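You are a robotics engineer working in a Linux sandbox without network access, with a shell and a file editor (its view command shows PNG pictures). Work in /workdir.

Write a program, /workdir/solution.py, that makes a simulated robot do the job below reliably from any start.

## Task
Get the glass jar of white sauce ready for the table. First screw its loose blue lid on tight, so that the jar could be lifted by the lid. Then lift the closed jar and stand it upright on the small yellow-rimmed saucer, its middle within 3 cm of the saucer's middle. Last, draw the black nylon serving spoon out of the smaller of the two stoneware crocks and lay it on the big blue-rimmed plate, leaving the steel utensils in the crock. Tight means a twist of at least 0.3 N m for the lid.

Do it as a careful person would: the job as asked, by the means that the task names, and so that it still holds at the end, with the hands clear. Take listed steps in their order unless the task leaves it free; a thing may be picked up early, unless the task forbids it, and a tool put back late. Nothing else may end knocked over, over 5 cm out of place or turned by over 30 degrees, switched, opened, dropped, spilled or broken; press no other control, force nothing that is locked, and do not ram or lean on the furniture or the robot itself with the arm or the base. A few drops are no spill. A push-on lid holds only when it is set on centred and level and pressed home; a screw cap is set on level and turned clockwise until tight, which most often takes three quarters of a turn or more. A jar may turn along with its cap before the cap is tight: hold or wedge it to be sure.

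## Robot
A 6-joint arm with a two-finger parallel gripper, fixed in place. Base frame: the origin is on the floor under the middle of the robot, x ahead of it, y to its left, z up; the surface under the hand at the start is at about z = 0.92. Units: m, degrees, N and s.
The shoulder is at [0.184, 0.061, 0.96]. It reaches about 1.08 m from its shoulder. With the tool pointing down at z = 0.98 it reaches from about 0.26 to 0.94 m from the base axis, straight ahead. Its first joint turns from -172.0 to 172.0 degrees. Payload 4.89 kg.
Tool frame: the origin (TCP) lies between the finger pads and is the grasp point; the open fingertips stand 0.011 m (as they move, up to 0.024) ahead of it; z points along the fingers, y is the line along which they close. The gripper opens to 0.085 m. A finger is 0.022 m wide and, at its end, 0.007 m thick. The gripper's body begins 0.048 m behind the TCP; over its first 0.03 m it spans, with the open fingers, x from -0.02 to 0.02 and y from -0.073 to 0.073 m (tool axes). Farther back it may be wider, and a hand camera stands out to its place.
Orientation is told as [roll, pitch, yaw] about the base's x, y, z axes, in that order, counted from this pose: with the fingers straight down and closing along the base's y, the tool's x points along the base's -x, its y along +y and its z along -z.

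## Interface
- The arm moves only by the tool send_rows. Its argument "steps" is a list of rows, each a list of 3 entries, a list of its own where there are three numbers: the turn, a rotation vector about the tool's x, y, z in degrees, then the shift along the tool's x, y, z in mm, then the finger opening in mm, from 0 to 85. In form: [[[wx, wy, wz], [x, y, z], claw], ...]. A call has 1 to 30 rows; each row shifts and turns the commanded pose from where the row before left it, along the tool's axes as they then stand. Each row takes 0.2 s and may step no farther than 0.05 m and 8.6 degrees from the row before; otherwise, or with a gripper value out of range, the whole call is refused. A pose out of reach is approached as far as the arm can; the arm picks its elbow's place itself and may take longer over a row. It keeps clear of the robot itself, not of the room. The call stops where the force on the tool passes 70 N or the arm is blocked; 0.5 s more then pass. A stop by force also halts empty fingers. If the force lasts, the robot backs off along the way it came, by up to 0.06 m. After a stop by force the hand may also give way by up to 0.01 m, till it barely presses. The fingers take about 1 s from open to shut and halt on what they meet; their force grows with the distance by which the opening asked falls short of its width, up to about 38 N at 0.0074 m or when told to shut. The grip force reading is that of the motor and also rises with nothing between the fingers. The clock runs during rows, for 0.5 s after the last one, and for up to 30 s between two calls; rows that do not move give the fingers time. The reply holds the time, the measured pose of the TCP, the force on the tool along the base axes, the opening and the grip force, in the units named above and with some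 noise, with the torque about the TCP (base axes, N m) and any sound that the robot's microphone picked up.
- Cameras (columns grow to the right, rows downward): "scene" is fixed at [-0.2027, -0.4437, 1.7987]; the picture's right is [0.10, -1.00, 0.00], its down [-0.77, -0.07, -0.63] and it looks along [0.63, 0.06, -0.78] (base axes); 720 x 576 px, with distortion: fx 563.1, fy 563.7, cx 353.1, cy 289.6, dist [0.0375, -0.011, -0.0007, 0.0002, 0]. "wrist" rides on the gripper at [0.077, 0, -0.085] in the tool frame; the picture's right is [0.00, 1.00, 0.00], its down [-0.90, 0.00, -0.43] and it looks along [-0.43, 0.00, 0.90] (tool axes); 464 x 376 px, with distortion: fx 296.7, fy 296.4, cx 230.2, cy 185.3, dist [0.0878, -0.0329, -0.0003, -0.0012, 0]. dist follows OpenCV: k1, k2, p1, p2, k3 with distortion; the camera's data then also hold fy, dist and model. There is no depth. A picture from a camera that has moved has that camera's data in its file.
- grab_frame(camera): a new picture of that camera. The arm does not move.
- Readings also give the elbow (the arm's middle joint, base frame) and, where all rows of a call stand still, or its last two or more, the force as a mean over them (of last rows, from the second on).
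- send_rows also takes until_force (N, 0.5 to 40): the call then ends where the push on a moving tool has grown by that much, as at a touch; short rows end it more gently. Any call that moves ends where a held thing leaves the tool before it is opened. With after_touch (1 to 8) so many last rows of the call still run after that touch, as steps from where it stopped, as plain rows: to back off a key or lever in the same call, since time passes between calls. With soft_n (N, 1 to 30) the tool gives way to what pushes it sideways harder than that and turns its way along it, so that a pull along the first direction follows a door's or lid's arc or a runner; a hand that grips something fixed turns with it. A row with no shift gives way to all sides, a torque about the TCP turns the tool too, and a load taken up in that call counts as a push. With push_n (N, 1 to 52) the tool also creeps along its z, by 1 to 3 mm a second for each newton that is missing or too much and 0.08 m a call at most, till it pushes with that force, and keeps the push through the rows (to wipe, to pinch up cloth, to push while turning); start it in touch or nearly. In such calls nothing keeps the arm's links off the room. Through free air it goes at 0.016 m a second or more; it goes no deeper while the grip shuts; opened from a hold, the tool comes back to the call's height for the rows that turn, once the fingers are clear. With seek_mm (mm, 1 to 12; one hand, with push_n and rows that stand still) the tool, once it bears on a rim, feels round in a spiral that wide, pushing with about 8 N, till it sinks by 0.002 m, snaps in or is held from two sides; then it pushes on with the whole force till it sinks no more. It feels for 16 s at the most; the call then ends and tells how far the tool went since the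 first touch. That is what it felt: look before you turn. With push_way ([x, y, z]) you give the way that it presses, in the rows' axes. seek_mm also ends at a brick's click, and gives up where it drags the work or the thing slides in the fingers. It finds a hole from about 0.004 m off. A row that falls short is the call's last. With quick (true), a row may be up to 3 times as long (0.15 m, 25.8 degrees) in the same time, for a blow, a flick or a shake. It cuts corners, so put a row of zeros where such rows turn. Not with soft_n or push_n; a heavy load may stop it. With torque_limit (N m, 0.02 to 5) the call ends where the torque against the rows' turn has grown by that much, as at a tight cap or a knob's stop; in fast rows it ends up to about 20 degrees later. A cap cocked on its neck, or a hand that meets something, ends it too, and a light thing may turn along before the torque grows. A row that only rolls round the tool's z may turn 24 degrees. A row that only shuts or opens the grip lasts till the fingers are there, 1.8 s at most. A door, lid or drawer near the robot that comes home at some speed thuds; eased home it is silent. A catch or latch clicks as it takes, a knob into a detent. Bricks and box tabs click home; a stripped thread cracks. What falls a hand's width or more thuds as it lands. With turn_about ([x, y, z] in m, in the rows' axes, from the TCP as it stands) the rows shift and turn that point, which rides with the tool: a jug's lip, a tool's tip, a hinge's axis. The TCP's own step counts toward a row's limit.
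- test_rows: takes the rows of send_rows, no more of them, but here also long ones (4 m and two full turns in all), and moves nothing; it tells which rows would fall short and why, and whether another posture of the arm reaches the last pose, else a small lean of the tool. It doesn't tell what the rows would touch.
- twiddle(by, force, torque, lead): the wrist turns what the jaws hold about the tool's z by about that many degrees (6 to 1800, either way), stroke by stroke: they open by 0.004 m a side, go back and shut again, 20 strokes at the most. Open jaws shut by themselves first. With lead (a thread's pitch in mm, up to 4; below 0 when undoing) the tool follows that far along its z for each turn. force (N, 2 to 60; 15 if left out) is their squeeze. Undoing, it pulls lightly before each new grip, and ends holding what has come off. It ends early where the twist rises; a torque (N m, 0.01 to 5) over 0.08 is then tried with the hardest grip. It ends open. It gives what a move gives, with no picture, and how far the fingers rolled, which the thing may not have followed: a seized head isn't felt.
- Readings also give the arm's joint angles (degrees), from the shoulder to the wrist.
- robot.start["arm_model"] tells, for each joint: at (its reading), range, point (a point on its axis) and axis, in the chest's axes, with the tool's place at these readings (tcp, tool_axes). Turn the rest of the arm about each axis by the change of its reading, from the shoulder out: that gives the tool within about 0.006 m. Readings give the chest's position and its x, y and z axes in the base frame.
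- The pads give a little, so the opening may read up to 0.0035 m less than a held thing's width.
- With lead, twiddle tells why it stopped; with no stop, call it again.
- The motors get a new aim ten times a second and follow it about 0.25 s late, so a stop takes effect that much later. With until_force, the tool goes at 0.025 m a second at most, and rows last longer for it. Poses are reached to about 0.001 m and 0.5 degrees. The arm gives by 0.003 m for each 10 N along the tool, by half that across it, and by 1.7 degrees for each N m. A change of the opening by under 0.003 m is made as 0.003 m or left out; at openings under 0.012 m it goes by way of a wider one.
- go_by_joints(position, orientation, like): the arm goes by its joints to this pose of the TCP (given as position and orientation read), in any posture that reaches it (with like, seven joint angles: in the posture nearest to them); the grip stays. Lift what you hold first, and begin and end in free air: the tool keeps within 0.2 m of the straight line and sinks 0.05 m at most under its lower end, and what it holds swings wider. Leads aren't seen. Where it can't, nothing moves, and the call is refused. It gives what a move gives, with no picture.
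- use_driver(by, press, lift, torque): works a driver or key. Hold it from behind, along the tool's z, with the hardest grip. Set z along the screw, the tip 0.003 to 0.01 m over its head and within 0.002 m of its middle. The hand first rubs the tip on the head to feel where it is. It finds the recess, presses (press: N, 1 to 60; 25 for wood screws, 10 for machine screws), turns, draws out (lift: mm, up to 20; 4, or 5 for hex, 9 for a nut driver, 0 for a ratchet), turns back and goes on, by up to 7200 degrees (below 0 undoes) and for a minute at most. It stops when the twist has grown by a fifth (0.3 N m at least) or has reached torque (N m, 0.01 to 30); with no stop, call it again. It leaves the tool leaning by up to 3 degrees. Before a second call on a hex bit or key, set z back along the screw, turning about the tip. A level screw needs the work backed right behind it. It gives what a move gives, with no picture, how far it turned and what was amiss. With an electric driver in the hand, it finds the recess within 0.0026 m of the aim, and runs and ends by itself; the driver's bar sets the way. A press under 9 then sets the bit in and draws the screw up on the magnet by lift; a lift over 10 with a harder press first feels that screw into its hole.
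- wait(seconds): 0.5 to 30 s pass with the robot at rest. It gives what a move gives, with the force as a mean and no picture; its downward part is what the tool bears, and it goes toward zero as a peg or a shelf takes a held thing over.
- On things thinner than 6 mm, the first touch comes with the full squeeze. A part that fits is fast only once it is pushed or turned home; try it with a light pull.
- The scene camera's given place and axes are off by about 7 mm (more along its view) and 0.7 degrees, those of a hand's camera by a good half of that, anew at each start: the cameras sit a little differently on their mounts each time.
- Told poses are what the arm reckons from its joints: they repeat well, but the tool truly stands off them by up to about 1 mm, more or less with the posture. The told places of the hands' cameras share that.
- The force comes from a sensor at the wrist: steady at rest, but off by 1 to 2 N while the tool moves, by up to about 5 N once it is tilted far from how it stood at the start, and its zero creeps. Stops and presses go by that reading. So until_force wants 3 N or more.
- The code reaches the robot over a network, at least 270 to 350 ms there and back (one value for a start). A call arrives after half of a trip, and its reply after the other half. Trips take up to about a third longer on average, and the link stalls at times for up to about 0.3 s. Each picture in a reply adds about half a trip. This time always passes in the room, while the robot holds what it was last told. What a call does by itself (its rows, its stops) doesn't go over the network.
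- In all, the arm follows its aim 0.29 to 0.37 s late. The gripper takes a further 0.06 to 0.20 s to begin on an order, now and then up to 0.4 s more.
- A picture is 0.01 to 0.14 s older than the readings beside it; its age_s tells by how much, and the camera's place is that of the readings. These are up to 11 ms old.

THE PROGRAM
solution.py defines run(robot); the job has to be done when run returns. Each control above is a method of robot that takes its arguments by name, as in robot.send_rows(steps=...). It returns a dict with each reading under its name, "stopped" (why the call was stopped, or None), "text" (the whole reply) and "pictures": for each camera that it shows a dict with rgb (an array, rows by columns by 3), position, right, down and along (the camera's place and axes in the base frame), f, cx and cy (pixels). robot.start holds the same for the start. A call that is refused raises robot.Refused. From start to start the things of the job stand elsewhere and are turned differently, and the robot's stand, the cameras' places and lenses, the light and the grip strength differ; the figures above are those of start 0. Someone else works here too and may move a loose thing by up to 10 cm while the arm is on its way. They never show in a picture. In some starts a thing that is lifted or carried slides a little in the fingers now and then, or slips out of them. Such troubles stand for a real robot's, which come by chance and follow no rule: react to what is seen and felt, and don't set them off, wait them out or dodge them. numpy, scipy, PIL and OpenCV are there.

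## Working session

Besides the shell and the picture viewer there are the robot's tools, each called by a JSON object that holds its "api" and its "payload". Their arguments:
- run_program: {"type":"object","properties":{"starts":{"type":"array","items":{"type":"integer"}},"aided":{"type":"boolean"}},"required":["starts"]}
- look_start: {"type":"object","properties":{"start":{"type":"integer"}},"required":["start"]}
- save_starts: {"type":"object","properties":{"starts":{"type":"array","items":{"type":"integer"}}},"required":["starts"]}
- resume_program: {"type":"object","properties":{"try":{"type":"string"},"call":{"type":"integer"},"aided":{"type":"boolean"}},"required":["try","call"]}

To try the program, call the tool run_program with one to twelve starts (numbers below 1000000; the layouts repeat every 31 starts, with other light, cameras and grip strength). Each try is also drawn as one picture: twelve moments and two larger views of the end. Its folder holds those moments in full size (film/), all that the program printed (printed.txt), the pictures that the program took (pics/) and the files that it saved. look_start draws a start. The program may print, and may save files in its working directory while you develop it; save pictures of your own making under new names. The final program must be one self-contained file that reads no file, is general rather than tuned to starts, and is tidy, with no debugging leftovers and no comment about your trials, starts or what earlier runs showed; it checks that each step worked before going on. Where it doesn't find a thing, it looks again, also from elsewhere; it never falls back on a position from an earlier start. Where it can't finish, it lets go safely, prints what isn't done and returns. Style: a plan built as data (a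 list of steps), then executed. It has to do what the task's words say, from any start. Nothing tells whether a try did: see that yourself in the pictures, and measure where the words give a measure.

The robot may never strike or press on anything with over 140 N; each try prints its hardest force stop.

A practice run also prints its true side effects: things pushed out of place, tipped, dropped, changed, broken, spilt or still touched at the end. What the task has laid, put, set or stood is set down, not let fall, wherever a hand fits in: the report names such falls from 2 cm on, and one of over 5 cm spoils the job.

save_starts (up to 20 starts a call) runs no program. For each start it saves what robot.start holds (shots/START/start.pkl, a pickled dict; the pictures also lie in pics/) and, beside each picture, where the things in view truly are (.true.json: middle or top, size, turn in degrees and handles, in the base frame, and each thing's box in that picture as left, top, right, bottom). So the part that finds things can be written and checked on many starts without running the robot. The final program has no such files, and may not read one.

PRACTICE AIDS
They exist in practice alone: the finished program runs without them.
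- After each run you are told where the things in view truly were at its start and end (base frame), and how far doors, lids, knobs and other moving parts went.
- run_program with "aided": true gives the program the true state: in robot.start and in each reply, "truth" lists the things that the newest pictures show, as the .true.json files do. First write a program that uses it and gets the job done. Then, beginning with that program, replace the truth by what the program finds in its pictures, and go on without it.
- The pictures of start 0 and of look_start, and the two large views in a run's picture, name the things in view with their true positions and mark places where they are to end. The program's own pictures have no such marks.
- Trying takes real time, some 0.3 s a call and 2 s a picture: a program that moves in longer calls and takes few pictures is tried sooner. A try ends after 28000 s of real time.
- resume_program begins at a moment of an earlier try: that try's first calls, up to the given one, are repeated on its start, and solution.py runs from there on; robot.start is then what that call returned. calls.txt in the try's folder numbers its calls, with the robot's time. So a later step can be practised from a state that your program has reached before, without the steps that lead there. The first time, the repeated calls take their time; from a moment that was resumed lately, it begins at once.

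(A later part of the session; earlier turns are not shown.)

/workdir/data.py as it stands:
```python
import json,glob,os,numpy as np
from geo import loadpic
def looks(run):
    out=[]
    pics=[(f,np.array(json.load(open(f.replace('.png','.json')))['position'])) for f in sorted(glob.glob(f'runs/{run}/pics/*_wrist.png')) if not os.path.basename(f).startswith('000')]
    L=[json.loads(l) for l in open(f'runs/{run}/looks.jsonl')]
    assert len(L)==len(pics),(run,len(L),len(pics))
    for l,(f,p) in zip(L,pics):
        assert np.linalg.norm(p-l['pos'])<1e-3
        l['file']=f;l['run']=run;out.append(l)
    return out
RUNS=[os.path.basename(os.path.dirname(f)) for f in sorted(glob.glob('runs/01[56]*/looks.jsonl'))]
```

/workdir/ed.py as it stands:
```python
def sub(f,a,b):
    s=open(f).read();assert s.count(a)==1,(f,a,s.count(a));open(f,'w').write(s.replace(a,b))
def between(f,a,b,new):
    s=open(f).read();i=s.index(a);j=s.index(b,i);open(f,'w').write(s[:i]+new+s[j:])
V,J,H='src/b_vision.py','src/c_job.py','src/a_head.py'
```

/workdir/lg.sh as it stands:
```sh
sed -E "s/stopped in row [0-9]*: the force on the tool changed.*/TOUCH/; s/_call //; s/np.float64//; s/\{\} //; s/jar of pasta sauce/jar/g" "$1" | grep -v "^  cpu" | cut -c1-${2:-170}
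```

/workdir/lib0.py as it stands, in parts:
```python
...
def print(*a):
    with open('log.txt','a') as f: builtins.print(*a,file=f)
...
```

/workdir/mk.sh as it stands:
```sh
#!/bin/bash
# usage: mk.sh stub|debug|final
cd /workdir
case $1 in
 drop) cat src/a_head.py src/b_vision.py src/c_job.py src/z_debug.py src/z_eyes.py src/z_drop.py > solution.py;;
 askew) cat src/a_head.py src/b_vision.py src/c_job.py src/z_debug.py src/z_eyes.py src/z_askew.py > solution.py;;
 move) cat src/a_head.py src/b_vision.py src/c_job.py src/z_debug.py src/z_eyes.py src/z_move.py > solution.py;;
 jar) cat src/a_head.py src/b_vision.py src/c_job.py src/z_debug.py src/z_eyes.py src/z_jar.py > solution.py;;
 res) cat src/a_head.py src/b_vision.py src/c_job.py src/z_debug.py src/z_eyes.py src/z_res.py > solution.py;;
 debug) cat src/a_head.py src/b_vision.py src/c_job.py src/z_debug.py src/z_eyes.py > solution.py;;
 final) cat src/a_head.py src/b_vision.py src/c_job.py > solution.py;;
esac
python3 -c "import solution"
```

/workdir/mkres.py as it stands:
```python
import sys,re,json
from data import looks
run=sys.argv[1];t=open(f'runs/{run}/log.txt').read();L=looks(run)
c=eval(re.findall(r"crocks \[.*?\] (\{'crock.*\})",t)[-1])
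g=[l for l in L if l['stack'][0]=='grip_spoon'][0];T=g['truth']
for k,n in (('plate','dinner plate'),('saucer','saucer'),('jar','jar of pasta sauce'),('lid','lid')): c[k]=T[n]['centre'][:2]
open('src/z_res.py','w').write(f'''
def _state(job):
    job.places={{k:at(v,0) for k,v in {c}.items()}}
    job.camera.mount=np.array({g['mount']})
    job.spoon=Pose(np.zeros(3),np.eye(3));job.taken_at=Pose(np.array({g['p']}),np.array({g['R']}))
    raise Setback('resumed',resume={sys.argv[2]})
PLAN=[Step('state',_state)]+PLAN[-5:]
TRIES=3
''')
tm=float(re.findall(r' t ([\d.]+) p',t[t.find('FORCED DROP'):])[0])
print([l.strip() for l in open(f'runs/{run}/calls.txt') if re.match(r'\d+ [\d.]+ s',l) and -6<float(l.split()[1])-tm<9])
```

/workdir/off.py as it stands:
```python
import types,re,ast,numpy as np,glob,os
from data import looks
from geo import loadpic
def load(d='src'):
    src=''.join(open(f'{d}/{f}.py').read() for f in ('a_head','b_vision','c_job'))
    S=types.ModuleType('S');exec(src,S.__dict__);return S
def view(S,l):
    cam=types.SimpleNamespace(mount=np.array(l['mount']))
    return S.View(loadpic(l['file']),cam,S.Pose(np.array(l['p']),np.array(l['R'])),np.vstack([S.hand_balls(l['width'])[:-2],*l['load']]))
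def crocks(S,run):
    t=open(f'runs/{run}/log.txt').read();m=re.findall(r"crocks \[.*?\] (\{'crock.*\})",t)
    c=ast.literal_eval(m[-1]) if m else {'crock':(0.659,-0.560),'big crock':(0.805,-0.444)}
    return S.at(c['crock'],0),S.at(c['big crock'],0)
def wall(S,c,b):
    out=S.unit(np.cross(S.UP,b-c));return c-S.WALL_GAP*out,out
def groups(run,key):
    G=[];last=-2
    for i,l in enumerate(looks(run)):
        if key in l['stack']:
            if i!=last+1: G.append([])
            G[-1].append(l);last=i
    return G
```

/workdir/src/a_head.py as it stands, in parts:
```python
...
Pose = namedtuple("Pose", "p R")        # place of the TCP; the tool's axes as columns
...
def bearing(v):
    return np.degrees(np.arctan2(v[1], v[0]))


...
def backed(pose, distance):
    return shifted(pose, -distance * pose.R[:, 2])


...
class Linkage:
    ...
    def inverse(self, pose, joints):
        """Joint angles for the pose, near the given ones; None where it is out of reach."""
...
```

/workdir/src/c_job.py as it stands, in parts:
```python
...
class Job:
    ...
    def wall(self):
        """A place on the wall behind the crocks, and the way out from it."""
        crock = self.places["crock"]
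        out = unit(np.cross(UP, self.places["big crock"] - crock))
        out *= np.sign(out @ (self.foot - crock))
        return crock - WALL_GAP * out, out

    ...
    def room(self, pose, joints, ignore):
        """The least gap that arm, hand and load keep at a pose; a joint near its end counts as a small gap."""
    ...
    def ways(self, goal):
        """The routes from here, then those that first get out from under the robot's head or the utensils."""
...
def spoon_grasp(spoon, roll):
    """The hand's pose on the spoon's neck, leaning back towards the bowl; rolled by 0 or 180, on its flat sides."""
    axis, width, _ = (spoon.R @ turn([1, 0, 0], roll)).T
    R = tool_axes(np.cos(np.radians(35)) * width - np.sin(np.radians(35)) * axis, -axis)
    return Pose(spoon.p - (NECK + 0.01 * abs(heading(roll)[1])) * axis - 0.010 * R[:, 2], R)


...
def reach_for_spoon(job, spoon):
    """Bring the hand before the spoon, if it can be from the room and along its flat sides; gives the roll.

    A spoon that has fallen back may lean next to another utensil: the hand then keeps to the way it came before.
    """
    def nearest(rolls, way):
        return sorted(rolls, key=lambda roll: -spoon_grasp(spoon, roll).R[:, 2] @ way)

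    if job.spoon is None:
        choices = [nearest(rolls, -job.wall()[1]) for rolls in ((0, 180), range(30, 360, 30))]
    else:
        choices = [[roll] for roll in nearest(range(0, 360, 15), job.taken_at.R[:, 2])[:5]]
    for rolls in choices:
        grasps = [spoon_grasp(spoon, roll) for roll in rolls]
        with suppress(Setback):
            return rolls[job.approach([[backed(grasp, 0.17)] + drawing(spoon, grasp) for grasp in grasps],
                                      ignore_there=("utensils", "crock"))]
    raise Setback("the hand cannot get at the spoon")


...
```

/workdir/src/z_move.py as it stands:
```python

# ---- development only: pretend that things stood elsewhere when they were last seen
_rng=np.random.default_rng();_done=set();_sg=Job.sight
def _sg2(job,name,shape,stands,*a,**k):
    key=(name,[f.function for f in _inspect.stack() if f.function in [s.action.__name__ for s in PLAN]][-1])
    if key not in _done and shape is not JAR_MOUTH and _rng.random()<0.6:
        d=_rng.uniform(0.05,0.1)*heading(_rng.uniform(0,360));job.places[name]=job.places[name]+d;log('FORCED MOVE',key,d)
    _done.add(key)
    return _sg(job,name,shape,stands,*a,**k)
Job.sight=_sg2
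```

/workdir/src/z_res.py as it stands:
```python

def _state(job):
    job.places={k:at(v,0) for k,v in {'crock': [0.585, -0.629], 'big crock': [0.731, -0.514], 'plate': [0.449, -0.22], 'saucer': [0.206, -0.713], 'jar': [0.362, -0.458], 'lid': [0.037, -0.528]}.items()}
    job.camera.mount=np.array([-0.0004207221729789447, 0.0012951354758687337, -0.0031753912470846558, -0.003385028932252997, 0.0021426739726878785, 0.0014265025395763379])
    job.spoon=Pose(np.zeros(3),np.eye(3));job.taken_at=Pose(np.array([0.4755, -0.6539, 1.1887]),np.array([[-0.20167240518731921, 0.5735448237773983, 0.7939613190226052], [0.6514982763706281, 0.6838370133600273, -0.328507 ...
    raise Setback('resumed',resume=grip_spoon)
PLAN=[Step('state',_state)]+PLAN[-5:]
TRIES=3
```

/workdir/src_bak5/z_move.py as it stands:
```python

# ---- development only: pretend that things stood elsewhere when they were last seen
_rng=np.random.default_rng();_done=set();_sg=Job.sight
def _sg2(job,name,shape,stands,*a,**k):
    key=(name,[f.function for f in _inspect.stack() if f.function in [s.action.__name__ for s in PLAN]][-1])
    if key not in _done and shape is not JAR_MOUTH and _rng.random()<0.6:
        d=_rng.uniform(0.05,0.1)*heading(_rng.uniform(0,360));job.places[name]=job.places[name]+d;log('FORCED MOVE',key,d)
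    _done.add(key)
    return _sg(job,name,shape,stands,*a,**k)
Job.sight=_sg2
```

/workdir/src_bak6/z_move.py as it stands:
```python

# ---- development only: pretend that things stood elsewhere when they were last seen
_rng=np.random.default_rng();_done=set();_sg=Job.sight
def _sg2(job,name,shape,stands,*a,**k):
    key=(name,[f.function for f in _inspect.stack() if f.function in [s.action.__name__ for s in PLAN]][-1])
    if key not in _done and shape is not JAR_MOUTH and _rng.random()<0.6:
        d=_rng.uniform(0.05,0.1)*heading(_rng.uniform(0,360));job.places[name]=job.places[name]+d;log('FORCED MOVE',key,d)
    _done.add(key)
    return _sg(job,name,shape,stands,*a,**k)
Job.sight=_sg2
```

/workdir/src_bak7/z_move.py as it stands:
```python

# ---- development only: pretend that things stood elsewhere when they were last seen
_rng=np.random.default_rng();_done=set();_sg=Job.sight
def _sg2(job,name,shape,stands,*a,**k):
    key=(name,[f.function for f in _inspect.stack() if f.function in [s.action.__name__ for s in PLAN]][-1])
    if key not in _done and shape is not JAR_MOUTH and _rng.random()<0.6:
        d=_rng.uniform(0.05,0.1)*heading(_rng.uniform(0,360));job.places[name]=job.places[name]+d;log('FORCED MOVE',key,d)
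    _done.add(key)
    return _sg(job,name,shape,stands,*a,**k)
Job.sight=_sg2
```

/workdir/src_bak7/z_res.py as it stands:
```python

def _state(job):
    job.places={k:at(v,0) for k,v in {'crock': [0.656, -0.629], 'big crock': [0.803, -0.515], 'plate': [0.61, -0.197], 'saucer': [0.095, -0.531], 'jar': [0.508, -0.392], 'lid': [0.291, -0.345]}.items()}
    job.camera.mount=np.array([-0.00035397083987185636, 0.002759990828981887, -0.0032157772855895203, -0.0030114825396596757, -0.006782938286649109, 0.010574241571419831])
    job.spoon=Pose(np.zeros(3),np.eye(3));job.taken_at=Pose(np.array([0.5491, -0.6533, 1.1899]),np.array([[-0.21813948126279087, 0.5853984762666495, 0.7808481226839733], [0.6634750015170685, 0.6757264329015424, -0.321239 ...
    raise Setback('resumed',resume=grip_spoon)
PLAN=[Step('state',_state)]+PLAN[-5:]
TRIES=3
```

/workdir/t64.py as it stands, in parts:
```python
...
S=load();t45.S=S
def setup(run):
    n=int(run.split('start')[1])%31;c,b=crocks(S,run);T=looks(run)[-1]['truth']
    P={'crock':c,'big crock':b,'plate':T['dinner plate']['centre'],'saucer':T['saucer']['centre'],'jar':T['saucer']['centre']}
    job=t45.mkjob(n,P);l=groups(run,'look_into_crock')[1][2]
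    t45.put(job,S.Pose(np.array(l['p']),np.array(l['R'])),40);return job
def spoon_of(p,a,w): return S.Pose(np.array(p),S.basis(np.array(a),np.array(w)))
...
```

```bash
cd /workdir && ./lg.sh runs/076_start239/log.txt 170 | grep "spoon 0\|STEP\|SETBACK" | head -20; python3 mkres.py 075_start232 grip_spoon && ./mk.sh res; ./lg.sh runs/075_start235/log.txt 220 | awk '/FORCED/{f=1} f' | grep -v "mug\|spatula" | sed -n 1,70p | cut -c1-220
```

```text
STEP take hold of the black spoon
      spoon 0.74 [ 0.426 -0.68   1.274] [-0.56 -0.11  0.82] [-0.37  0.92 -0.12]
      spoon 0.41 [ 0.503 -0.664  1.179] [-0.46 -0.22  0.86] [-0.88  0.17 -0.44]
      spoon 0.71 [ 0.428 -0.679  1.271] [-0.56 -0.12  0.82] [-0.37  0.92 -0.13]
      spoon 0.66 [ 0.427 -0.678  1.273] [-0.55 -0.13  0.82] [-0.37  0.92 -0.1 ]
STEP draw the spoon out of the crock
STEP have the spoon in the hand
STEP lay the spoon on the plate
STEP check the spoon on the plate
['86 103.7 s send_rows', '87 105.6 s wait', '88 107.3 s send_rows', '89 109.3 s send_rows', '90 111.5 s send_rows', '91 112.8 s send_rows', '92 113.2 s test_rows', '93 115.9 s send_rows']
FORCED DROP ['draw_spoon', 'g'] 20 24
SETBACK Setback('forced drop')
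    1 t 90.7 p [0.5265, -0.6465, 1.3371] F [-0.9, 0.1, -3.5] Tz -0.04 w 0.0 16.2 j7 16.2
    1 t 92.5 p [0.5265, -0.6465, 1.3371] F [-0.7, -0.1, -3.2] Tz -0.04 w 0.04 0.1 j7 16.2
    5 t 94.4 p [0.4489, -0.5887, 1.3604] F [-0.6, 0.1, -2.9] Tz -0.06 w 0.04 0.0 j7 13.4
    1 t 95.6 p [0.4491, -0.5888, 1.3604] F [-0.4, -0.3, -3.2] Tz -0.04 w 0.04 0.0 j7 13.4
STEP take hold of the black spoon
    9 t 98.8 p [0.5512, -0.4394, 1.2681] F [-0.1, 0.5, -2.1] Tz -0.11 w 0.04 0.2 j7 -6.1
    approach option 0 of 2 cpu 0.0
     moved serving spoon [0.685, -0.626, 1.077] [0.67, -0.593, 1.079] 161.0 64
  look ['look_into_crock', 'grip_spoon', 'g']
    7 t 102.1 p [0.5009, -0.5136, 1.2683] F [-0.6, -0.5, -2.4] Tz 0.04 w 0.04 0.1 j7 -39.1
    approach option 0 of 2 cpu 0.0
  look ['look_into_crock', 'grip_spoon', 'g']
    7 t 105.3 p [0.4869, -0.6009, 1.2675] F [-1.0, -0.3, -2.1] Tz 0.05 w 0.04 0.0 j7 -80.8
    approach option 0 of 2 cpu 0.0
  look ['look_into_crock', 'grip_spoon', 'g']
      spoon 0.84 [ 0.616 -0.574  1.193] [-0.45  0.13  0.88] [0.55 0.82 0.16]
      spoon 0.42 [ 0.657 -0.506  1.183] [-0.42  0.37  0.83] [0.89 0.35 0.29]
      spoon 0.34 [ 0.602 -0.528  1.192] [-0.32  0.39  0.86] [0.78 0.62 0.02]
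    1 t 112.1 p [0.487, -0.6007, 1.2677] F [-1.0, -0.4, -2.0] Tz 0.08 w 0.04 0.1 j7 -80.7
    15 t 116.7 p [0.5491, -0.4367, 1.1847] F [-0.6, 1.1, -2.8] Tz -0.17 w 0.04 0.0 j7 22.9
    approach option 0 of 1 cpu 0.0
    {'until_force': 5} 17 t 121.0 p [0.5913, -0.5012, 1.1639] F [0.3, 0.8, -3.3] Tz -0.26 w 0.04 0.0 j7 22.7
  look ['grip_spoon', 'g', 'run']
      spoon 0.81 [ 0.617 -0.574  1.193] [-0.43  0.14  0.89] [0.53 0.84 0.12]
    {'until_force': 5} 19 t 126.5 p [0.6391, -0.5744, 1.1406] F [-0.6, 1.9, -3.0] Tz -0.22 w 0.04 0.0 j7 20.1
    1 t 128.3 p [0.6391, -0.5744, 1.1404] F [-0.6, 1.7, -3.2] Tz -0.22 w 0.0 17.0 j7 20.1
SETBACK Setback('the fingers did not get hold of the spoon')
    1 t 130.1 p [0.6391, -0.5743, 1.1405] F [-0.7, 1.8, -3.4] Tz -0.21 w 0.04 0.1 j7 20.1
    6 t 132.2 p [0.5847, -0.4945, 1.1656] F [0.1, 0.9, -2.9] Tz -0.23 w 0.04 0.0 j7 20.2
    1 t 133.4 p [0.5848, -0.4946, 1.1657] F [0.4, 1.1, -3.0] Tz -0.29 w 0.04 0.1 j7 20.2
STEP take hold of the black spoon
    10 t 137.2 p [0.5505, -0.439, 1.2682] F [0.4, -0.3, -2.6] Tz -0.11 w 0.04 0.0 j7 -6.1
    approach option 0 of 2 cpu 0.0
     moved serving spoon [0.67, -0.593, 1.079] [0.665, -0.603, 1.078] 169.0 64
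  look ['look_into_crock', 'grip_spoon', 'g']
    7 t 140.6 p [0.5003, -0.5131, 1.2686] F [-0.3, -0.5, -2.2] Tz 0.04 w 0.04 0.2 j7 -39.2
    approach option 0 of 2 cpu 0.0
  look ['look_into_crock', 'grip_spoon', 'g']
    7 t 143.8 p [0.4872, -0.6007, 1.2677] F [-1.7, -0.4, -1.1] Tz 0.08 w 0.04 0.1 j7 -80.6
    approach option 0 of 2 cpu 0.0
  look ['look_into_crock', 'grip_spoon', 'g']
      spoon 0.91 [ 0.607 -0.591  1.192] [-0.48  0.1   0.87] [0.49 0.85 0.18]
      spoon 0.33 [ 0.724 -0.525  1.192] [0.17 0.38 0.91] [ 0.98 -0.14 -0.12]
      spoon 0.31 [ 0.679 -0.499  1.207] [0.12 0.29 0.95] [ 0.95 -0.31 -0.03]
    1 t 150.5 p [0.4872, -0.6005, 1.2678] F [-1.8, -0.5, -1.2] Tz 0.09 w 0.04 0.1 j7 -80.5
SETBACK Setback('the hand cannot get at the spoon')
    1 t 151.9 p [0.4872, -0.6005, 1.2678] F [-1.8, -0.6, -1.2] Tz 0.1 w 0.04 0.0 j7 -80.5
    5 t 154.0 p [0.409, -0.6056, 1.3298] F [-1.2, -0.5, -2.4] Tz 0.08 w 0.04 0.2 j7 -91.8
    1 t 155.2 p [0.409, -0.6055, 1.3299] F [-1.3, -0.7, -2.4] Tz 0.1 w 0.04 0.2 j7 -91.8
STEP take hold of the black spoon
    13 t 159.3 p [0.55, -0.4388, 1.2687] F [-0.5, -0.4, -2.8] Tz -0.03 w 0.04 0.1 j7 -6.3
    approach option 0 of 2 cpu 0.0
  look ['look_into_crock', 'grip_spoon', 'g']
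    7 t 162.8 p [0.4999, -0.5128, 1.2681] F [-0.8, -1.4, -3.5] Tz 0.14 w 0.04 0.1 j7 -39.4
    approach option 0 of 2 cpu 0.0
  look ['look_into_crock', 'grip_spoon', 'g']
    7 t 166.1 p [0.4866, -0.6008, 1.2673] F [-1.5, -0.4, -1.6] Tz 0.05 w 0.04 0.0 j7 -80.8
    approach option 0 of 2 cpu 0.0
  look ['look_into_crock', 'grip_spoon', 'g']
      spoon 0.91 [ 0.606 -0.591  1.191] [-0.48  0.09  0.87] [0.49 0.85 0.19]
      spoon 0.33 [ 0.724 -0.526  1.192] [0.17 0.37 0.91] [ 0.98 -0.14 -0.13]
      spoon 0.36 [ 0.651 -0.508  1.182] [-0.46  0.32  0.82] [0.87 0.35 0.35]
    1 t 172.4 p [0.4867, -0.6005, 1.2674] F [-1.3, -0.1, -1.8] Tz 0.02 w 0.04 0.0 j7 -80.7
SETBACK Setback('the hand cannot get at the spoon')
    1 t 173.9 p [0.4867, -0.6005, 1.2674] F [-1.4, 0.0, -1.6] Tz 0.01 w 0.04 0.1 j7 -80.7
    5 t 175.9 p [0.4086, -0.606, 1.3296] F [-1.9, -1.0, -1.4] Tz 0.15 w 0.04 0.0 j7 -92.0
    1 t 177.2 p [0.4087, -0.6059, 1.3298] F [-2.2, -0.9, -1.6] Tz 0.13 w 0.04 0.0 j7 -92.0
STEP take hold of the black spoon
```

{"api": "resume_program", "payload": {"try": "075_start232", "call": 87, "aided": true}}

```text
start 232: the program ran to its end; ended at 209 s after 58 calls; force stops 0; side effects: none; picture: runs/077_start232/film.png
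truly, at the start (base frame, m): jar of pasta sauce middle [0.439, -0.388, 0.999], turned -130.0 degrees; saucer middle [0.086, -0.614, 0.929], turned -162.0 degrees; serving spoon middle [0.579, -0.661, 1.077], turned -130.0 degrees; dinner plate middle [0.532, -0.204, 0.932], turned 135.0 degrees; slotted turner middle [0.564, -0.611, 1.073], turned 117.0 degrees; lid middle [0.214, -0.352, 0.927], turned 135.0 degrees; serving spoon middle [0.612, -0.62, 1.064], turned -1.0 degrees; slotted turner middle [0.708, -0.547, 1.092], turned -149.0 degrees; small stoneware crock middle [0.588, -0.631, 1.016], turned 135.0 degrees; spatula middle [0.749, -0.484, 1.07], turned 29.0 degrees
truly, at the end (base frame, m): jar of pasta sauce middle [0.439, -0.388, 0.999], turned -130.0 degrees; saucer middle [0.086, -0.614, 0.929], turned -162.0 degrees; serving spoon middle [0.503, -0.198, 0.948], turned 21.0 degrees; dinner plate middle [0.532, -0.204, 0.932], turned 135.0 degrees; spatula middle [0.749, -0.484, 1.069], turned 29.0 degrees; slotted turner middle [0.705, -0.541, 1.091], turned -152.0 degrees; big stoneware crock middle [0.734, -0.515, 1.023], turned 135.0 degrees; slotted turner middle [0.565, -0.611, 1.073], turned 116.0 degrees; serving spoon middle [0.612, -0.619, 1.064], turned -1.0 degrees
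truly, parts that move: sink-side top drawer slides from 0 (shut) to 420 (open) mm: 0 at the start, 0 to 0 on the way, 0 at the end
state: resumed
Done: the closed jar stands on the saucer and the black spoon lies on the plate.
```

```bash
cd /workdir && cat t45.py | head -40; python3 t64.py; grep -n "test_rows says" runs/075_start235/log.txt | cut -c1-250 | tail -8
```

```text
import pickle,types,sys,numpy as np,json
def load():
    src=''.join(open(f'src/{f}.py').read() for f in ('a_head','b_vision','c_job'))
    S=types.ModuleType('S');exec(src,S.__dict__);return S
S=load()
class Fake:
    Refused=RuntimeError
    def __init__(s,n): s.start=pickle.load(open(f'shots/{n}/start.pkl','rb'))
    def test_rows(s,steps): return {}
def mkjob(n,places):
    job=S.Job(Fake(n));job.places={k:S.at(v,0) for k,v in places.items()}
    return job
def put(job,pose,opening):
    arm=job.arm
    q=arm.linkage.inverse(pose,[S.bearing(pose.p-job.foot)-17]+S.WORK_POSTURE[1:])
    arm.reading=dict(arm.reading);arm.reading['joint angles']=list(q);arm.aim=pose;arm.opening=opening
    return q
if __name__=='__main__':
    job=mkjob(338,{'jar':(0.566,-0.429),'crock':(0.589,-0.629),'big crock':(0.734,-0.513),'plate':(0.426,-0.239),'saucer':(0.306,-0.661),'lid':(0.206,-0.359)})
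    print(job.foot,job.wall())
    q=put(job,S.Pose(np.array([0.2073,-0.36,1.1304]),S.down(S.bearing(job.foot-job.places['lid']))),0);print(q)
    job.held='lid';job.load=S.LID_LOAD
    place=job.places['jar'];rim_z=S.COUNTER_Z+S.LID_PERCHED_HEIGHT
    for side in range(0,360,20):
        o=[]
        for P in [S.camera_over(place,S.COUNTER_Z+0.33,side),S.Pose(S.at(place,rim_z+0.027),S.down(side)),S.Pose(S.at(place,rim_z-0.008),S.down(side))]:
            j=job.arm.linkage.inverse(P,[S.bearing(P.p-job.foot)-17]+S.WORK_POSTURE[1:])
            if j is None: o.append('none');continue
            links,wrist=job.arm.linkage.balls(j);hand=S.placed(S.hand_balls(0),P)
            o.append('room %.3f (hand %.3f wrist %.3f links %.3f play %.0f) '%(job.room(P,j,('jar',)),job.room_gap(hand,('jar',)),job.room_gap(wrist,('jar',)),job.room_gap(links,('jar',)),job.arm.linkage.play(j)))
        print(side,*o)
0 from out+94 pitch -0.36 none none none none none none none
225 from out-12 pitch -0.34 136(pl54 j5 106) 93(pl68 j5 101) 95(pl68 j5 101) 96(pl69 j5 100) 88(pl66 j5 103) 86(pl60 j5 109) 126(pl53 j5 116)
240 from out-1 pitch -0.25 115(pl46 j5 85) 98(pl71 j5 86) 101(pl72 j5 86) 111(pl71 j5 84) 97(pl66 j5 86) 94(pl60 j5 88) 130(pl52 j5 92)
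255 from out+10 pitch -0.17 108(pl43 j5 61) 97(pl59 j5 69) 100(pl59 j5 69) 115(pl58 j5 68) 106(pl57 j5 67) 101(pl56 j5 67) 112(pl44 j5 66)
270 from out+22 pitch -0.12 75(pl30 j5 40) 65(pl43 j5 53) 66(pl42 j5 52) 75(pl41 j5 51) 96(pl38 j5 48) 91(pl36 j5 46) 85(pl34 j5 44)
285 from out+34 pitch -0.10 30(pl12 j5 22) 22(pl27 j5 37) 24(pl27 j5 37) 37(pl25 j5 35) 54(pl21 j5 31) 45(pl18 j5 28) 41(pl16 j5 26)
300 from out+47 pitch -0.10 none -14(pl12 j5 22) -12(pl12 j5 22) 9(pl11 j5 21) 13(pl6 j5 16) 7(pl3 j5 13) 8(pl3 j5 16)
315 from out+59 pitch -0.13 none -24(pl1 j5 11) -11(pl1 j5 11) 0(pl0 j5 10) none none none
330 from out+71 pitch -0.19 23(pl9 j5 19) 3(pl1 j5 11) 3(pl1 j5 11) 4(pl1 j5 11) 3(pl1 j5 11) none none
345 from out+83 pitch -0.26 none 27(pl10 j5 20) 27(pl10 j5 20) 29(pl11 j5 21) none none none
12:    test_rows says no
13:    test_rows says no
14:    test_rows says no
15:    test_rows says no
16:    test_rows says no
17:    test_rows says no
18:    test_rows says no
19:    test_rows says no
```

```bash
cd /workdir && cat > t65.py <<'EOF'
from t64 import *
run='075_start235'
job=setup(run);arm=job.arm
g=[l for l in looks(run) if l['stack'][0]=='grip_spoon'][0]
job.taken_at=S.Pose(np.array(g['p']),np.array(g['R']));job.spoon=1
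print(job.places, S.bearing(-job.taken_at.R[:,2])-S.bearing(job.wall()[1]), job.taken_at.R[:,2])
sp=spoon_of([0.607,-0.591,1.192],[-0.48,0.1,0.87],[0.49,0.85,0.18])
print('now',arm.aim.p,job.room(arm.aim,arm.joints,()))
rolls=sorted(range(0,360,15),key=lambda r:-S.spoon_grasp(sp,r).R[:,2]@job.taken_at.R[:,2])[:7]
for roll in rolls:
    gr=S.spoon_grasp(sp,roll);goal=S.backed(gr,0.17)
    o=[]
    for route in job.ways(goal):
        q=arm.joints;m=1
        for p in route:
            q=arm.linkage.inverse(p,q)
            if q is None: m=None;break
            m=min(m,job.room(p,q,()))
        o.append('none' if m is None else '%d'%(1000*m))
    print(roll,*o)
EOF
python3 t65.py
```

```text
{'crock': array([ 0.692, -0.588,  0.   ]), 'big crock': array([ 0.837, -0.473,  0.   ]), 'plate': array([ 0.467, -0.218,  0.   ]), 'saucer': array([ 0.244, -0.672,  0.   ]), 'jar': array([ 0.244, -0.672,  0.   ])} 26.074121988753234 [ 0.77929335 -0.37183447 -0.50442144]
now [ 0.4869 -0.6009  1.2675] 0.06032585232210199
270 50 none 50 none 41 none 50 none 50 none 5
255 58 none 58 none 41 none 60 none 58 none 5
285 28 none 28 none 28 none 28 none 28 none 5
240 45 none 45 none 41 none 57 none 45 none 5
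300 none none none none none none none none none none none
225 29 none 29 none 41 none 43 none 29 none -8
315 none none none none none none none none none none none
```

```bash
cd /workdir && grep -n "test_rows says" -B6 src/z_debug.py | head -30; cat > /tmp/e2.py <<'EOF'
from ed import *
sub(J,"job.taken_at.R[:, 2])[:5]]","job.taken_at.R[:, 2])[:9]]")
EOF
PYTHONPATH=. python3 /tmp/e2.py && python3 mkres.py 075_start235 grip_spoon && ./mk.sh res
```

```text
26-    return g
27-_new={s.action:_wrap(s) for s in PLAN}
28-PLAN=[s._replace(action=_new[s.action],fetch=_new.get(s.fetch)) for s in PLAN]
29-_cf=Arm.can_follow
30-def _cf2(self,poses):
31-    r=_cf(self,poses)
32:    if not r: log('    test_rows says no')
['57 87.2 s send_rows', '58 89.0 s wait', '59 90.7 s send_rows', '60 92.5 s send_rows', '61 94.4 s send_rows', '62 95.6 s send_rows', '63 96.0 s test_rows', '64 98.8 s send_rows', '65 99.2 s grab_frame']
```

{"api": "resume_program", "payload": {"try": "075_start235", "call": 58, "aided": true}}

```text
start 235: the program ran to its end; ended at 259 s after 81 calls; force stops 0; side effects: steel turner was pushed out of place; picture: runs/078_start235/film.png
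truly, at the start (base frame, m): jar of pasta sauce middle [0.364, -0.544, 0.999], turned -75.0 degrees; saucer middle [0.244, -0.672, 0.929], turned -57.0 degrees; serving spoon middle [0.685, -0.626, 1.077], turned -130.0 degrees; dinner plate middle [0.467, -0.218, 0.932], turned 146.0 degrees
truly, at the end (base frame, m): jar of pasta sauce middle [0.364, -0.544, 0.999], turned -75.0 degrees; saucer middle [0.244, -0.672, 0.929], turned -57.0 degrees; serving spoon middle [0.436, -0.203, 0.948], turned -24.0 degrees; dinner plate middle [0.467, -0.218, 0.932], turned 146.0 degrees; slotted turner middle [0.676, -0.572, 1.078], turned 101.0 degrees; slotted turner middle [0.812, -0.507, 1.09], turned -151.0 degrees; spatula middle [0.856, -0.449, 1.069], turned 29.0 degrees; lid middle [0.271, -0.455, 0.927], turned 135.0 degrees; serving spoon middle [0.718, -0.586, 1.063], turned -3.0 degrees; big stoneware crock middle [0.84, -0.479, 1.023], turned 135.0 degrees; small stoneware crock middle [0.695, -0.596, 1.016], turned 135.0 degrees
truly, parts that move: sink-side top drawer slides from 0 (shut) to 420 (open) mm: 0 at the start, 0 to 0 on the way, 0 at the end; blind cord pull turns from -1 (shut) to 40 (open) degrees: 0 at the start, 0 to 0 on the way, 0 at the end
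state: resumed
take hold of the black spoon: the fingers did not get hold of the spoon
take hold of the black spoon: the fingers did not get hold of the spoon
Done: the closed jar stands on the saucer and the black spoon lies on the plate.
```

```bash
cd /workdir && ./lg.sh runs/078_start235/log.txt 200 | grep -v "mug\|spatula\|approach option" | grep -n "spoon 0\|moved\|until_force\|SETBACK\|STEP\| w 0.0 \|w 0.00[0-9]" | cut -c1-190 | head -60; ls runs/078_start235/pics | head -30
```

```text
5:STEP take hold of the black spoon
13:      spoon 0.84 [ 0.615 -0.573  1.193] [-0.45  0.13  0.88] [0.56 0.81 0.16]
14:      spoon 0.45 [ 0.557 -0.482  1.231] [-0.57  0.57  0.59] [ 0.69  0.72 -0.04]
15:      spoon 0.33 [ 0.644 -0.41   1.222] [-0.11  0.83  0.55] [ 0.94  0.26 -0.2 ]
18:    {'until_force': 5} 17 t 124.2 p [0.5917, -0.4998, 1.1626] F [-0.3, 1.0, -3.0] Tz -0.18 w 0.0403 0.1 j7 23.5
20:      spoon 0.81 [ 0.616 -0.573  1.192] [-0.43  0.14  0.89] [0.53 0.84 0.13]
21:    {'until_force': 5} 20 t 129.9 p [0.6386, -0.5734, 1.1387] F [-0.4, 0.9, -3.2] Tz -0.18 w 0.0403 0.1 j7 20.5
22:    1 t 131.9 p [0.6386, -0.5733, 1.1386] F [-0.4, 0.9, -3.0] Tz -0.19 w 0.0 14.8 j7 20.5
23:SETBACK Setback('the fingers did not get hold of the spoon')
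27:STEP take hold of the black spoon
30:     moved serving spoon [0.67, -0.593, 1.079] [0.665, -0.599, 1.078] 166.0 63
36:      spoon 0.86 [ 0.607 -0.584  1.189] [-0.47  0.1   0.87] [0.51 0.84 0.18]
37:      spoon 0.37 [ 0.61  -0.438  1.224] [-0.42  0.68  0.6 ] [ 0.83  0.55 -0.03]
38:      spoon 0.46 [ 0.553 -0.5    1.224] [-0.72  0.42  0.56] [0.55 0.83 0.09]
41:    {'until_force': 5} 16 t 166.7 p [0.5809, -0.5113, 1.161] F [0.1, 0.9, -3.1] Tz -0.24 w 0.04 0.1 j7 22.9
43:      spoon 0.83 [ 0.608 -0.584  1.189] [-0.46  0.1   0.88] [0.51 0.84 0.17]
44:    {'until_force': 5} 20 t 172.4 p [0.6314, -0.5821, 1.1371] F [-0.1, 1.1, -4.0] Tz -0.25 w 0.04 0.0 j7 22.2
45:    1 t 174.2 p [0.6314, -0.5821, 1.1371] F [-0.2, 0.9, -3.7] Tz -0.23 w 0.0 17.3 j7 22.2
46:SETBACK Setback('the fingers did not get hold of the spoon')
50:STEP take hold of the black spoon
53:     moved serving spoon [0.665, -0.599, 1.078] [0.667, -0.611, 1.078] -178.0 62
54:     moved slotted turner [0.67, -0.577, 1.074] [0.674, -0.574, 1.077] 109.0 80
60:      spoon 0.93 [ 0.609 -0.611  1.191] [-0.47  0.01  0.88] [0.06 1.   0.02]
61:      spoon 0.93 [ 0.61  -0.611  1.191] [-0.46  0.02  0.89] [0.06 1.   0.01]
62:      spoon 0.93 [ 0.61  -0.611  1.191] [-0.46  0.02  0.89] [0.05 1.   0.01]
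65:    {'until_force': 5} 16 t 208.9 p [0.5956, -0.5306, 1.1834] F [0.1, 0.3, -2.8] Tz -0.17 w 0.0395 0.0 j7 35.5
67:      spoon 0.87 [ 0.61  -0.611  1.19 ] [-0.44  0.01  0.9 ] [0.04 1.   0.01]
68:    {'until_force': 5} 19 t 214.5 p [0.6321, -0.6031, 1.144] F [-0.7, 1.4, -3.0] Tz -0.15 w 0.0395 0.0 j7 32.7
69:    1 t 216.2 p [0.632, -0.603, 1.1442] F [-1.0, 1.0, -3.2] Tz -0.18 w 0.0045 18.1 j7 32.7
70:STEP draw the spoon out of the crock
71:    24 t 222.1 p [0.5215, -0.501, 1.3308] F [0.4, 1.8, -3.9] Tz -0.33 w 0.0045 17.7 j7 28.7
72:    8 t 224.7 p [0.4281, -0.384, 1.3305] F [0.4, 2.1, -4.0] Tz -0.34 w 0.0045 17.5 j7 28.7
73:STEP have the spoon in the hand
74:STEP lay the spoon on the plate
75:    30 t 232.2 p [0.5037, -0.247, 1.1378] F [-0.9, 1.2, 1.2] Tz 0.02 w 0.0045 18.3 j7 -30.4
76:    4 t 234.0 p [0.5059, -0.2421, 1.079] F [-0.6, 1.6, 1.6] Tz 0.09 w 0.0045 17.4 j7 -31.5
77:     moved serving spoon [0.667, -0.611, 1.078] [0.44, -0.205, 1.073] -29.0 65
78:     moved slotted turner [0.674, -0.574, 1.077] [0.676, -0.572, 1.078] 101.0 86
81:    5 t 236.6 p [0.5033, -0.24, 1.0387] F [-0.1, 0.5, 2.2] Tz 0.08 w 0.0045 17.5 j7 -31.6
82:    {'until_force': 3} 30 t 242.8 p [0.5025, -0.2403, 0.9655] F [-1.1, 0.6, 1.8] Tz 0.0 w 0.0045 17.7 j7 -31.6 TOUCH
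89:STEP check the spoon on the plate
91:     moved serving spoon [0.44, -0.205, 1.073] [0.436, -0.203, 0.948] -24.0 0
072_scene.json
072_scene.png
082_wrist.json
082_wrist.png
085_wrist.json
085_wrist.png
089_wrist.json
089_wrist.png
096_wrist.json
096_wrist.png
108_wrist.json
108_wrist.png
112_wrist.json
112_wrist.png
115_wrist.json
115_wrist.png
122_wrist.json
122_wrist.png
133_wrist.json
133_wrist.png
137_wrist.json
137_wrist.png
140_wrist.json
140_wrist.png
146_wrist.json
146_wrist.png
156_wrist.json
156_wrist.png
168_wrist.json
168_wrist.png
```

```bash
cd /workdir && rm -rf src_bak8 && cp -r src src_bak8 && ./mk.sh final && cp solution.py final_v6.py && wc -l solution.py && awk 'length>120{print FILENAME": "FNR": "length}' solution.py; python3 -m pyflakes solution.py 2>&1 | head; python3 - <<'EOF'
import ast,re
s=open('/workdir/solution.py').read();t=ast.parse(s)
names=set()
for n in ast.walk(t):
    if isinstance(n,(ast.FunctionDef,ast.ClassDef)): names.add(n.name)
for n in t.body:
    if isinstance(n,ast.Assign):
        for x in ast.walk(n.targets[0]):
            if isinstance(x,ast.Name): names.add(x.id)
    if isinstance(n,(ast.Import,ast.ImportFrom)):
        for a in n.names: names.add(a.asname or a.name)
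print('unused:',[n for n in names if len(re.findall(r'\b'+n+r'\b',s))<2])
print(re.findall(r'.*(?:open\(|truth|pickle|imwrite|log\(|debug|TODO|start \d|trial).*',s))
EOF
sed -n 361,580p solution.py
```

```text
1577 solution.py
python3.13: No module named pyflakes
unused: []
['        self.maps = {"bright": np.log(rgb.max(2) + 15) / 0.45,', 'def move_lid_into_open(job):', 'def lid_lies_open(job):', '                if not lid_lies_open(job):', '        move_lid_into_open(job)', '        move_lid_into_open(job)']


# ---------------------------------------------------------------- seeing

# A round, upright thing: the map in which it stands out, and the lower and the upper rim of its
# outline in pictures, as (radius, height over the counter).
Shape = namedtuple("Shape", "tone lower upper")

LID = Shape("blue", (0.0294, -0.003), (0.0292, 0.0115))
HELD_LID = LID._replace(tone="glossy")          # so close to the camera, glare may turn much of it white
LID_ON_JAR = Shape("blue", (0.0294, 0.1465), (0.0292, 0.161))
JAR = Shape("labelled", (0.037, 0.004), (0.036, 0.11))     # light, blue or printed, where glare is smooth
JAR_MOUTH = Shape("bright", (0.024, 0.14), (0.024, 0.14))
SAUCER = Shape("bright", (0.0695, 0.014), (0.0695, 0.014))
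PLATE = Shape("bright", (0.1215, 0.02), (0.1215, 0.02))
CROCK = Shape("tan", (0.064, 0.002), (0.066, 0.15))
BIG_CROCK = Shape("tan", (0.078, 0.002), (0.08, 0.16))

LIKELY = 0.45                           # a thing counts as seen where this share of its outline shows
HALF_HIDDEN = 0.35                      # this share will do for a crock next to the other; the jar may hide it
SPOON_SHAPED = 0.65                     # how well a dark thing on the plate has to match the spoon
STAYING = 0.06                          # a new place has to fit better by this much than the old one
STRAYED = 0.012                         # a fine fit this far from the rough find has followed the wrong edges
LYING_LIKELY, LYING_SURE = 0.30, 0.38   # how well the spoon's faint outline on the counter has to match
BANDS = (10, 6, 4)                      # pixels within which edges are sought, pass by pass
BLUR = 0.3                              # pixels by which a light thing spreads over a dark ground
HOLD_BIAS = np.array([0.0006, 0, 0])    # a held lid shows this much farther from the camera than it is
MOUNT_SPREAD = np.array([0.004] * 3 + [0.007] * 3)      # how far the camera may sit off (m, rad)


class View:
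    """A picture of the hand's camera, as maps in which a step of 1 is a clear contrast."""

    def __init__(self, picture, camera, hand, screen):
        self.camera, self.hand = camera, hand
        self.told = Pose(np.array(picture["position"]),
                         np.column_stack([picture["right"], picture["down"], picture["along"]]))
        self.K = np.array([[picture["f"], 0, picture["cx"]], [0, picture["fy"], picture["cy"]], [0, 0, 1]])
        self.dist = np.array(picture["dist"], float)
        rgb = cv2.GaussianBlur(np.asarray(picture["rgb"], np.float32), (0, 0), 0.8)
        lit = rgb[rgb.min(2) >= np.median(rgb.min(2))] + 1
        red, green, blue = np.moveaxis(rgb / np.median(lit / lit[:, 1:2], 0), 2, 0)
        self.maps = {"bright": np.log(rgb.max(2) + 15) / 0.45,
                     "blue": np.clip((blue - 1.08 * red - 5) / 22, 0, 1),
                     "tan": (green - blue) / (green + blue + 25) / 0.1,
                     "grey": (blue - red) / (blue + red + 20) / 0.1}
        self.maps["glossy"] = np.maximum(self.maps["blue"], np.clip((rgb[..., 2] - 215) / 25, 0, 1))
        busy = grey_closing(np.minimum(np.hypot(*np.gradient(self.maps["bright"])) / 0.27, 1), 15)
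        self.maps["labelled"] = grey_closing(self.maps["bright"], 5) + 2 * (self.maps["blue"] + busy)
        self.sharp = {"bright": [rgb.max(2)], "blue": [blue - red, 0.7 * blue], "tan": [green - blue]}
        self.sharp.update(glossy=self.sharp["blue"], labelled=self.sharp["bright"])
        self.size = np.array(red.shape[::-1])
        self.clear = self.clear_of(screen)

    def clear_of(self, balls):
        """Which pixels are not covered by these balls (given in the tool frame)."""
        columns, rows = np.meshgrid(*(np.arange(0, n, 4.0) for n in self.size))
        camera = seen_from(self.hand, self.pose())
        rays = self.rays(np.stack([columns, rows], -1)) @ camera.R.T
        rays /= np.linalg.norm(rays, axis=-1, keepdims=True)
        towards = balls[:, :3] - camera.p
        covered = rays @ towards.T > np.sqrt(np.maximum(np.sum(towards ** 2, 1) - balls[:, 3] ** 2, 0))
        return cv2.dilate(covered.any(-1).astype(np.uint8), np.ones((3, 3), np.uint8)) == 0

    def pose(self, mount=None):
        """Where the camera truly was, given how it sits on its mount."""
        mount = self.camera.mount if mount is None else mount
        return Pose(self.told.p + self.told.R @ mount[:3], self.told.R @ cv2.Rodrigues(mount[3:])[0])

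    def rays(self, pixels):
        flat = cv2.undistortPoints(pixels.reshape(-1, 1, 2).astype(float), self.K, self.dist).reshape(pixels.shape)
        return np.concatenate([flat, np.ones(flat.shape[:-1] + (1,))], -1)

    def project(self, points):
        """The pixels of these places; far outside the picture for places that the camera cannot see."""
        pose = self.pose()
        X, Y, Z = np.moveaxis((points - pose.p) @ pose.R, -1, 0)
        x, y = X / np.maximum(Z, 1e-3), Y / np.maximum(Z, 1e-3)
        r2 = np.minimum(x * x + y * y, 2.0)
        k1, k2, p1, p2, k3 = self.dist
        radial = 1 + r2 * (k1 + r2 * (k2 + r2 * k3))
        u = x * radial + 2 * p1 * x * y + p2 * (r2 + 2 * x * x)
        v = y * radial + 2 * p2 * x * y + p1 * (r2 + 2 * y * y)
        return np.stack([u, v], -1) * np.diag(self.K)[:2] + self.K[:2, 2]

    def shows(self, pixels):
        inside = np.all((pixels >= 1) & (pixels < self.size - 2), -1)
        cells = (np.clip(pixels, 0, self.size - 1) / 4).astype(int)
        return inside & self.clear[cells[..., 1], cells[..., 0]]


def sample(image, pixels):
    return map_coordinates(image, [pixels[..., 1], pixels[..., 0]], order=1, mode="nearest")


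def outline(shape, places, eye, count):
    """A shape's outline at each place, as seen from the eye.

    Gives, for each of its points, the spot on the axis, the way out from it, the radius there
    and whether it does lie on the outline.
    """
    (r0, z0), (r1, z1) = shape.lower, shape.upper
    offset = (eye - places)[:, None]
    distance, facing = np.hypot(offset[..., 0], offset[..., 1]), np.arctan2(offset[..., 1], offset[..., 0])
    tangent = np.arccos(np.minimum(r1 / np.maximum(distance, 1e-6), 1))
    around = np.linspace(-np.pi, np.pi, count, endpoint=False) + 0 * tangent
    levels = np.linspace(0, 1, int(count * (z1 - z0) / (8 * r1)) + 2)[1:-1] + 0 * tangent
    angles = facing + np.hstack([around, tangent + 0 * levels, -tangent + 0 * levels])
    share = np.hstack([np.abs(around) >= tangent, levels, levels])
    counts = np.hstack([np.ones(around.shape, bool)] + [(distance > 2 * r1) & (levels > 0)] * 2)
    axis = places[:, None] + (COUNTER_Z + z0 + share * (z1 - z0))[..., None] * UP
    return axis, np.stack([np.cos(angles), np.sin(angles), 0 * angles], -1), r0 + share * (r1 - r0), counts


def likeness(shape, views, places, band, doubt):
    """For each place, the share of the shape's outline there that the pictures bear out."""
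    support, seen = np.zeros(len(places)), np.zeros(len(places))
    for view in views:
        middles = view.project(places + (COUNTER_Z + shape.lower[1]) * UP)
        near = np.flatnonzero(np.all(np.abs(middles - view.size / 2) < 0.7 * view.size, 1))
        axis, out, radius, counts = outline(shape, places[near], view.pose().p, 32)
        inner, outer = (view.project(axis + (radius + step)[..., None] * out) for step in (-band, band))
        counts &= view.shows(inner) & view.shows(outer)
        tone = view.maps[shape.tone]
        support[near] += np.sum(counts * np.clip(sample(tone, inner) - sample(tone, outer), -1, 1), 1)
        seen[near] += counts.sum(1)
    return support / (seen + doubt)


def grid(middle, reach, step):
    x, y = np.meshgrid(*[np.arange(-reach, reach + step / 2, step)] * 2)
    return at(middle, 0) + np.column_stack([x.ravel(), y.ravel(), 0 * x.ravel()])[np.hypot(x, y).ravel() <= reach]


Edges = namedtuple("Edges", "view rays z radius")


def edges(shape, view, place, band):
    """The steepest steps in the picture across the shape's outline, within a band of pixels."""
    eye = view.pose().p
    axis, out, radius, counts = (part[0] for part in outline(shape, place[None], eye, 120))
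    steps = np.linspace(-band, band, 41) * np.linalg.norm(axis - eye, axis=1).mean() / view.K[0, 0]
    pixels = view.project(axis[:, None] + (radius[:, None] + steps)[..., None] * out[:, None])
    images = view.sharp[shape.tone] if band == BANDS[-1] else [view.maps[shape.tone]]
    drop = np.max([-np.gradient(sample(image, pixels), axis=1) for image in images], 0)
    peak = np.argmax(drop, 1)
    near_peak = np.abs(np.arange(41) - peak[:, None]) < 50 / band
    weights = np.maximum(drop - 0.6 * drop.max(1, keepdims=True), 0) * near_peak
    tone = sample(view.maps[shape.tone], pixels)
    counts &= view.shows(pixels).all(1) & (peak > 1) & (peak < 39) & (np.ptp(tone, axis=1) > 0.3) & weights.any(1)
    found = np.sum(pixels * weights[..., None], 1)[counts] / weights[counts].sum(1, keepdims=True)
    rays = view.rays(found) if len(found) else np.zeros((0, 3))
    return Edges(view, rays, axis[counts, 2] - place[2], radius[counts])


def misfit(found, place, mount=None):
    """By how many pixels these edges lie outside the outline of a shape at that place."""
    pose = found.view.pose(mount)
    rays = found.rays @ pose.R.T
    depth = (found.z + place[2] - pose.p[2]) / rays[:, 2]
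    spots = pose.p + depth[:, None] * rays - place
    out = spots[:, :2] / np.hypot(spots[:, :1], spots[:, 1:2])
    slant = np.hypot(1, np.sum(out * rays[:, :2], 1) / rays[:, 2])
    return (np.hypot(spots[:, 0], spots[:, 1]) - found.radius) / slant * found.view.K[0, 0] / depth - BLUR


def robust_fit(residuals, first, scale):
    return least_squares(residuals, first, loss="cauchy", f_scale=0.7, x_scale=scale).x


def polish(shape, views, place, free=2):
    """Fit a shape's place (with three free values: its height too) to the edges in the pictures."""
    place = np.array(place, float)
    for band in BANDS:
        found = [edges(shape, view, place, band) for view in views]
        if sum(len(part.z) for part in found) < 20:
            return None if band == BANDS[0] else place
        place[:free] = robust_fit(lambda x: np.concatenate([misfit(part, np.r_[x, place[free:]]) for part in found]),
                                  place[:free], 0.001)
    return place


def centre_of_rings(shape, views, place):
    """The place about which the rings of a jar, seen from straight above, run most truly."""
    spokes = np.array([heading(angle) for angle in range(0, 360, 5)])
    rings = np.arange(0.018, 0.04, 0.0004)[:, None, None] * spokes + (COUNTER_Z + shape.upper[1]) * UP
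    for reach, step in ((0.007, 0.001), (0.001, 0.0002)):
        places = grid(place, reach, step)
        tones = sample(views[0].maps[shape.tone], views[0].project(places[:, None, None] + rings))
        steps = np.clip(np.diff(tones, axis=1), -0.3, 0.3)
        place = places[np.argmax(np.sum(steps.mean(2) ** 2, 1))]
    return place


def locate(shape, views, near):
    """The place of a thing that is thought to stand near the given one; None if it does not show."""
    places = grid(near, 0.13, 0.004)
    scores = likeness(shape, views, places, 0.006, doubt=8)
    if scores.max() < LIKELY:
        return None
    rough = places[np.argmax(scores + STAYING * (np.linalg.norm(places - at(near, 0), axis=1) < 0.007))]
    fine = (centre_of_rings if shape is JAR_MOUTH else polish)(shape, views, rough)
    return rough if fine is not None and gap(fine, rough) > STRAYED else fine


def find_crocks(views, foot):
    """The two crocks, which stand side by side, told apart by which size fits where; empty unless both show."""
    places = grid(foot, 1.05, 0.008)
    small, big = (likeness(shape, views, places, 0.007, doubt=14) for shape in (CROCK, BIG_CROCK))
    away = np.linalg.norm(places - places[np.argmax(small + big)], axis=1)
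    here, beside = away < 0.1, (away > 0.14) & (away < 0.25)
    small, big = max((small * here, big * beside), (small * beside, big * here),
                     key=lambda pair: pair[0].max() + pair[1].max())
    found = {"crock": polish(CROCK, views, places[np.argmax(small)]),
             "big crock": polish(BIG_CROCK, views, places[np.argmax(big)])}
    fainter, clearer = sorted([small.max(), big.max()])
    return found if clearer > LIKELY and fainter > HALF_HIDDEN and all(p is not None for p in found.values()) else {}


def on_counter(places, wall, margin=0.0):
```

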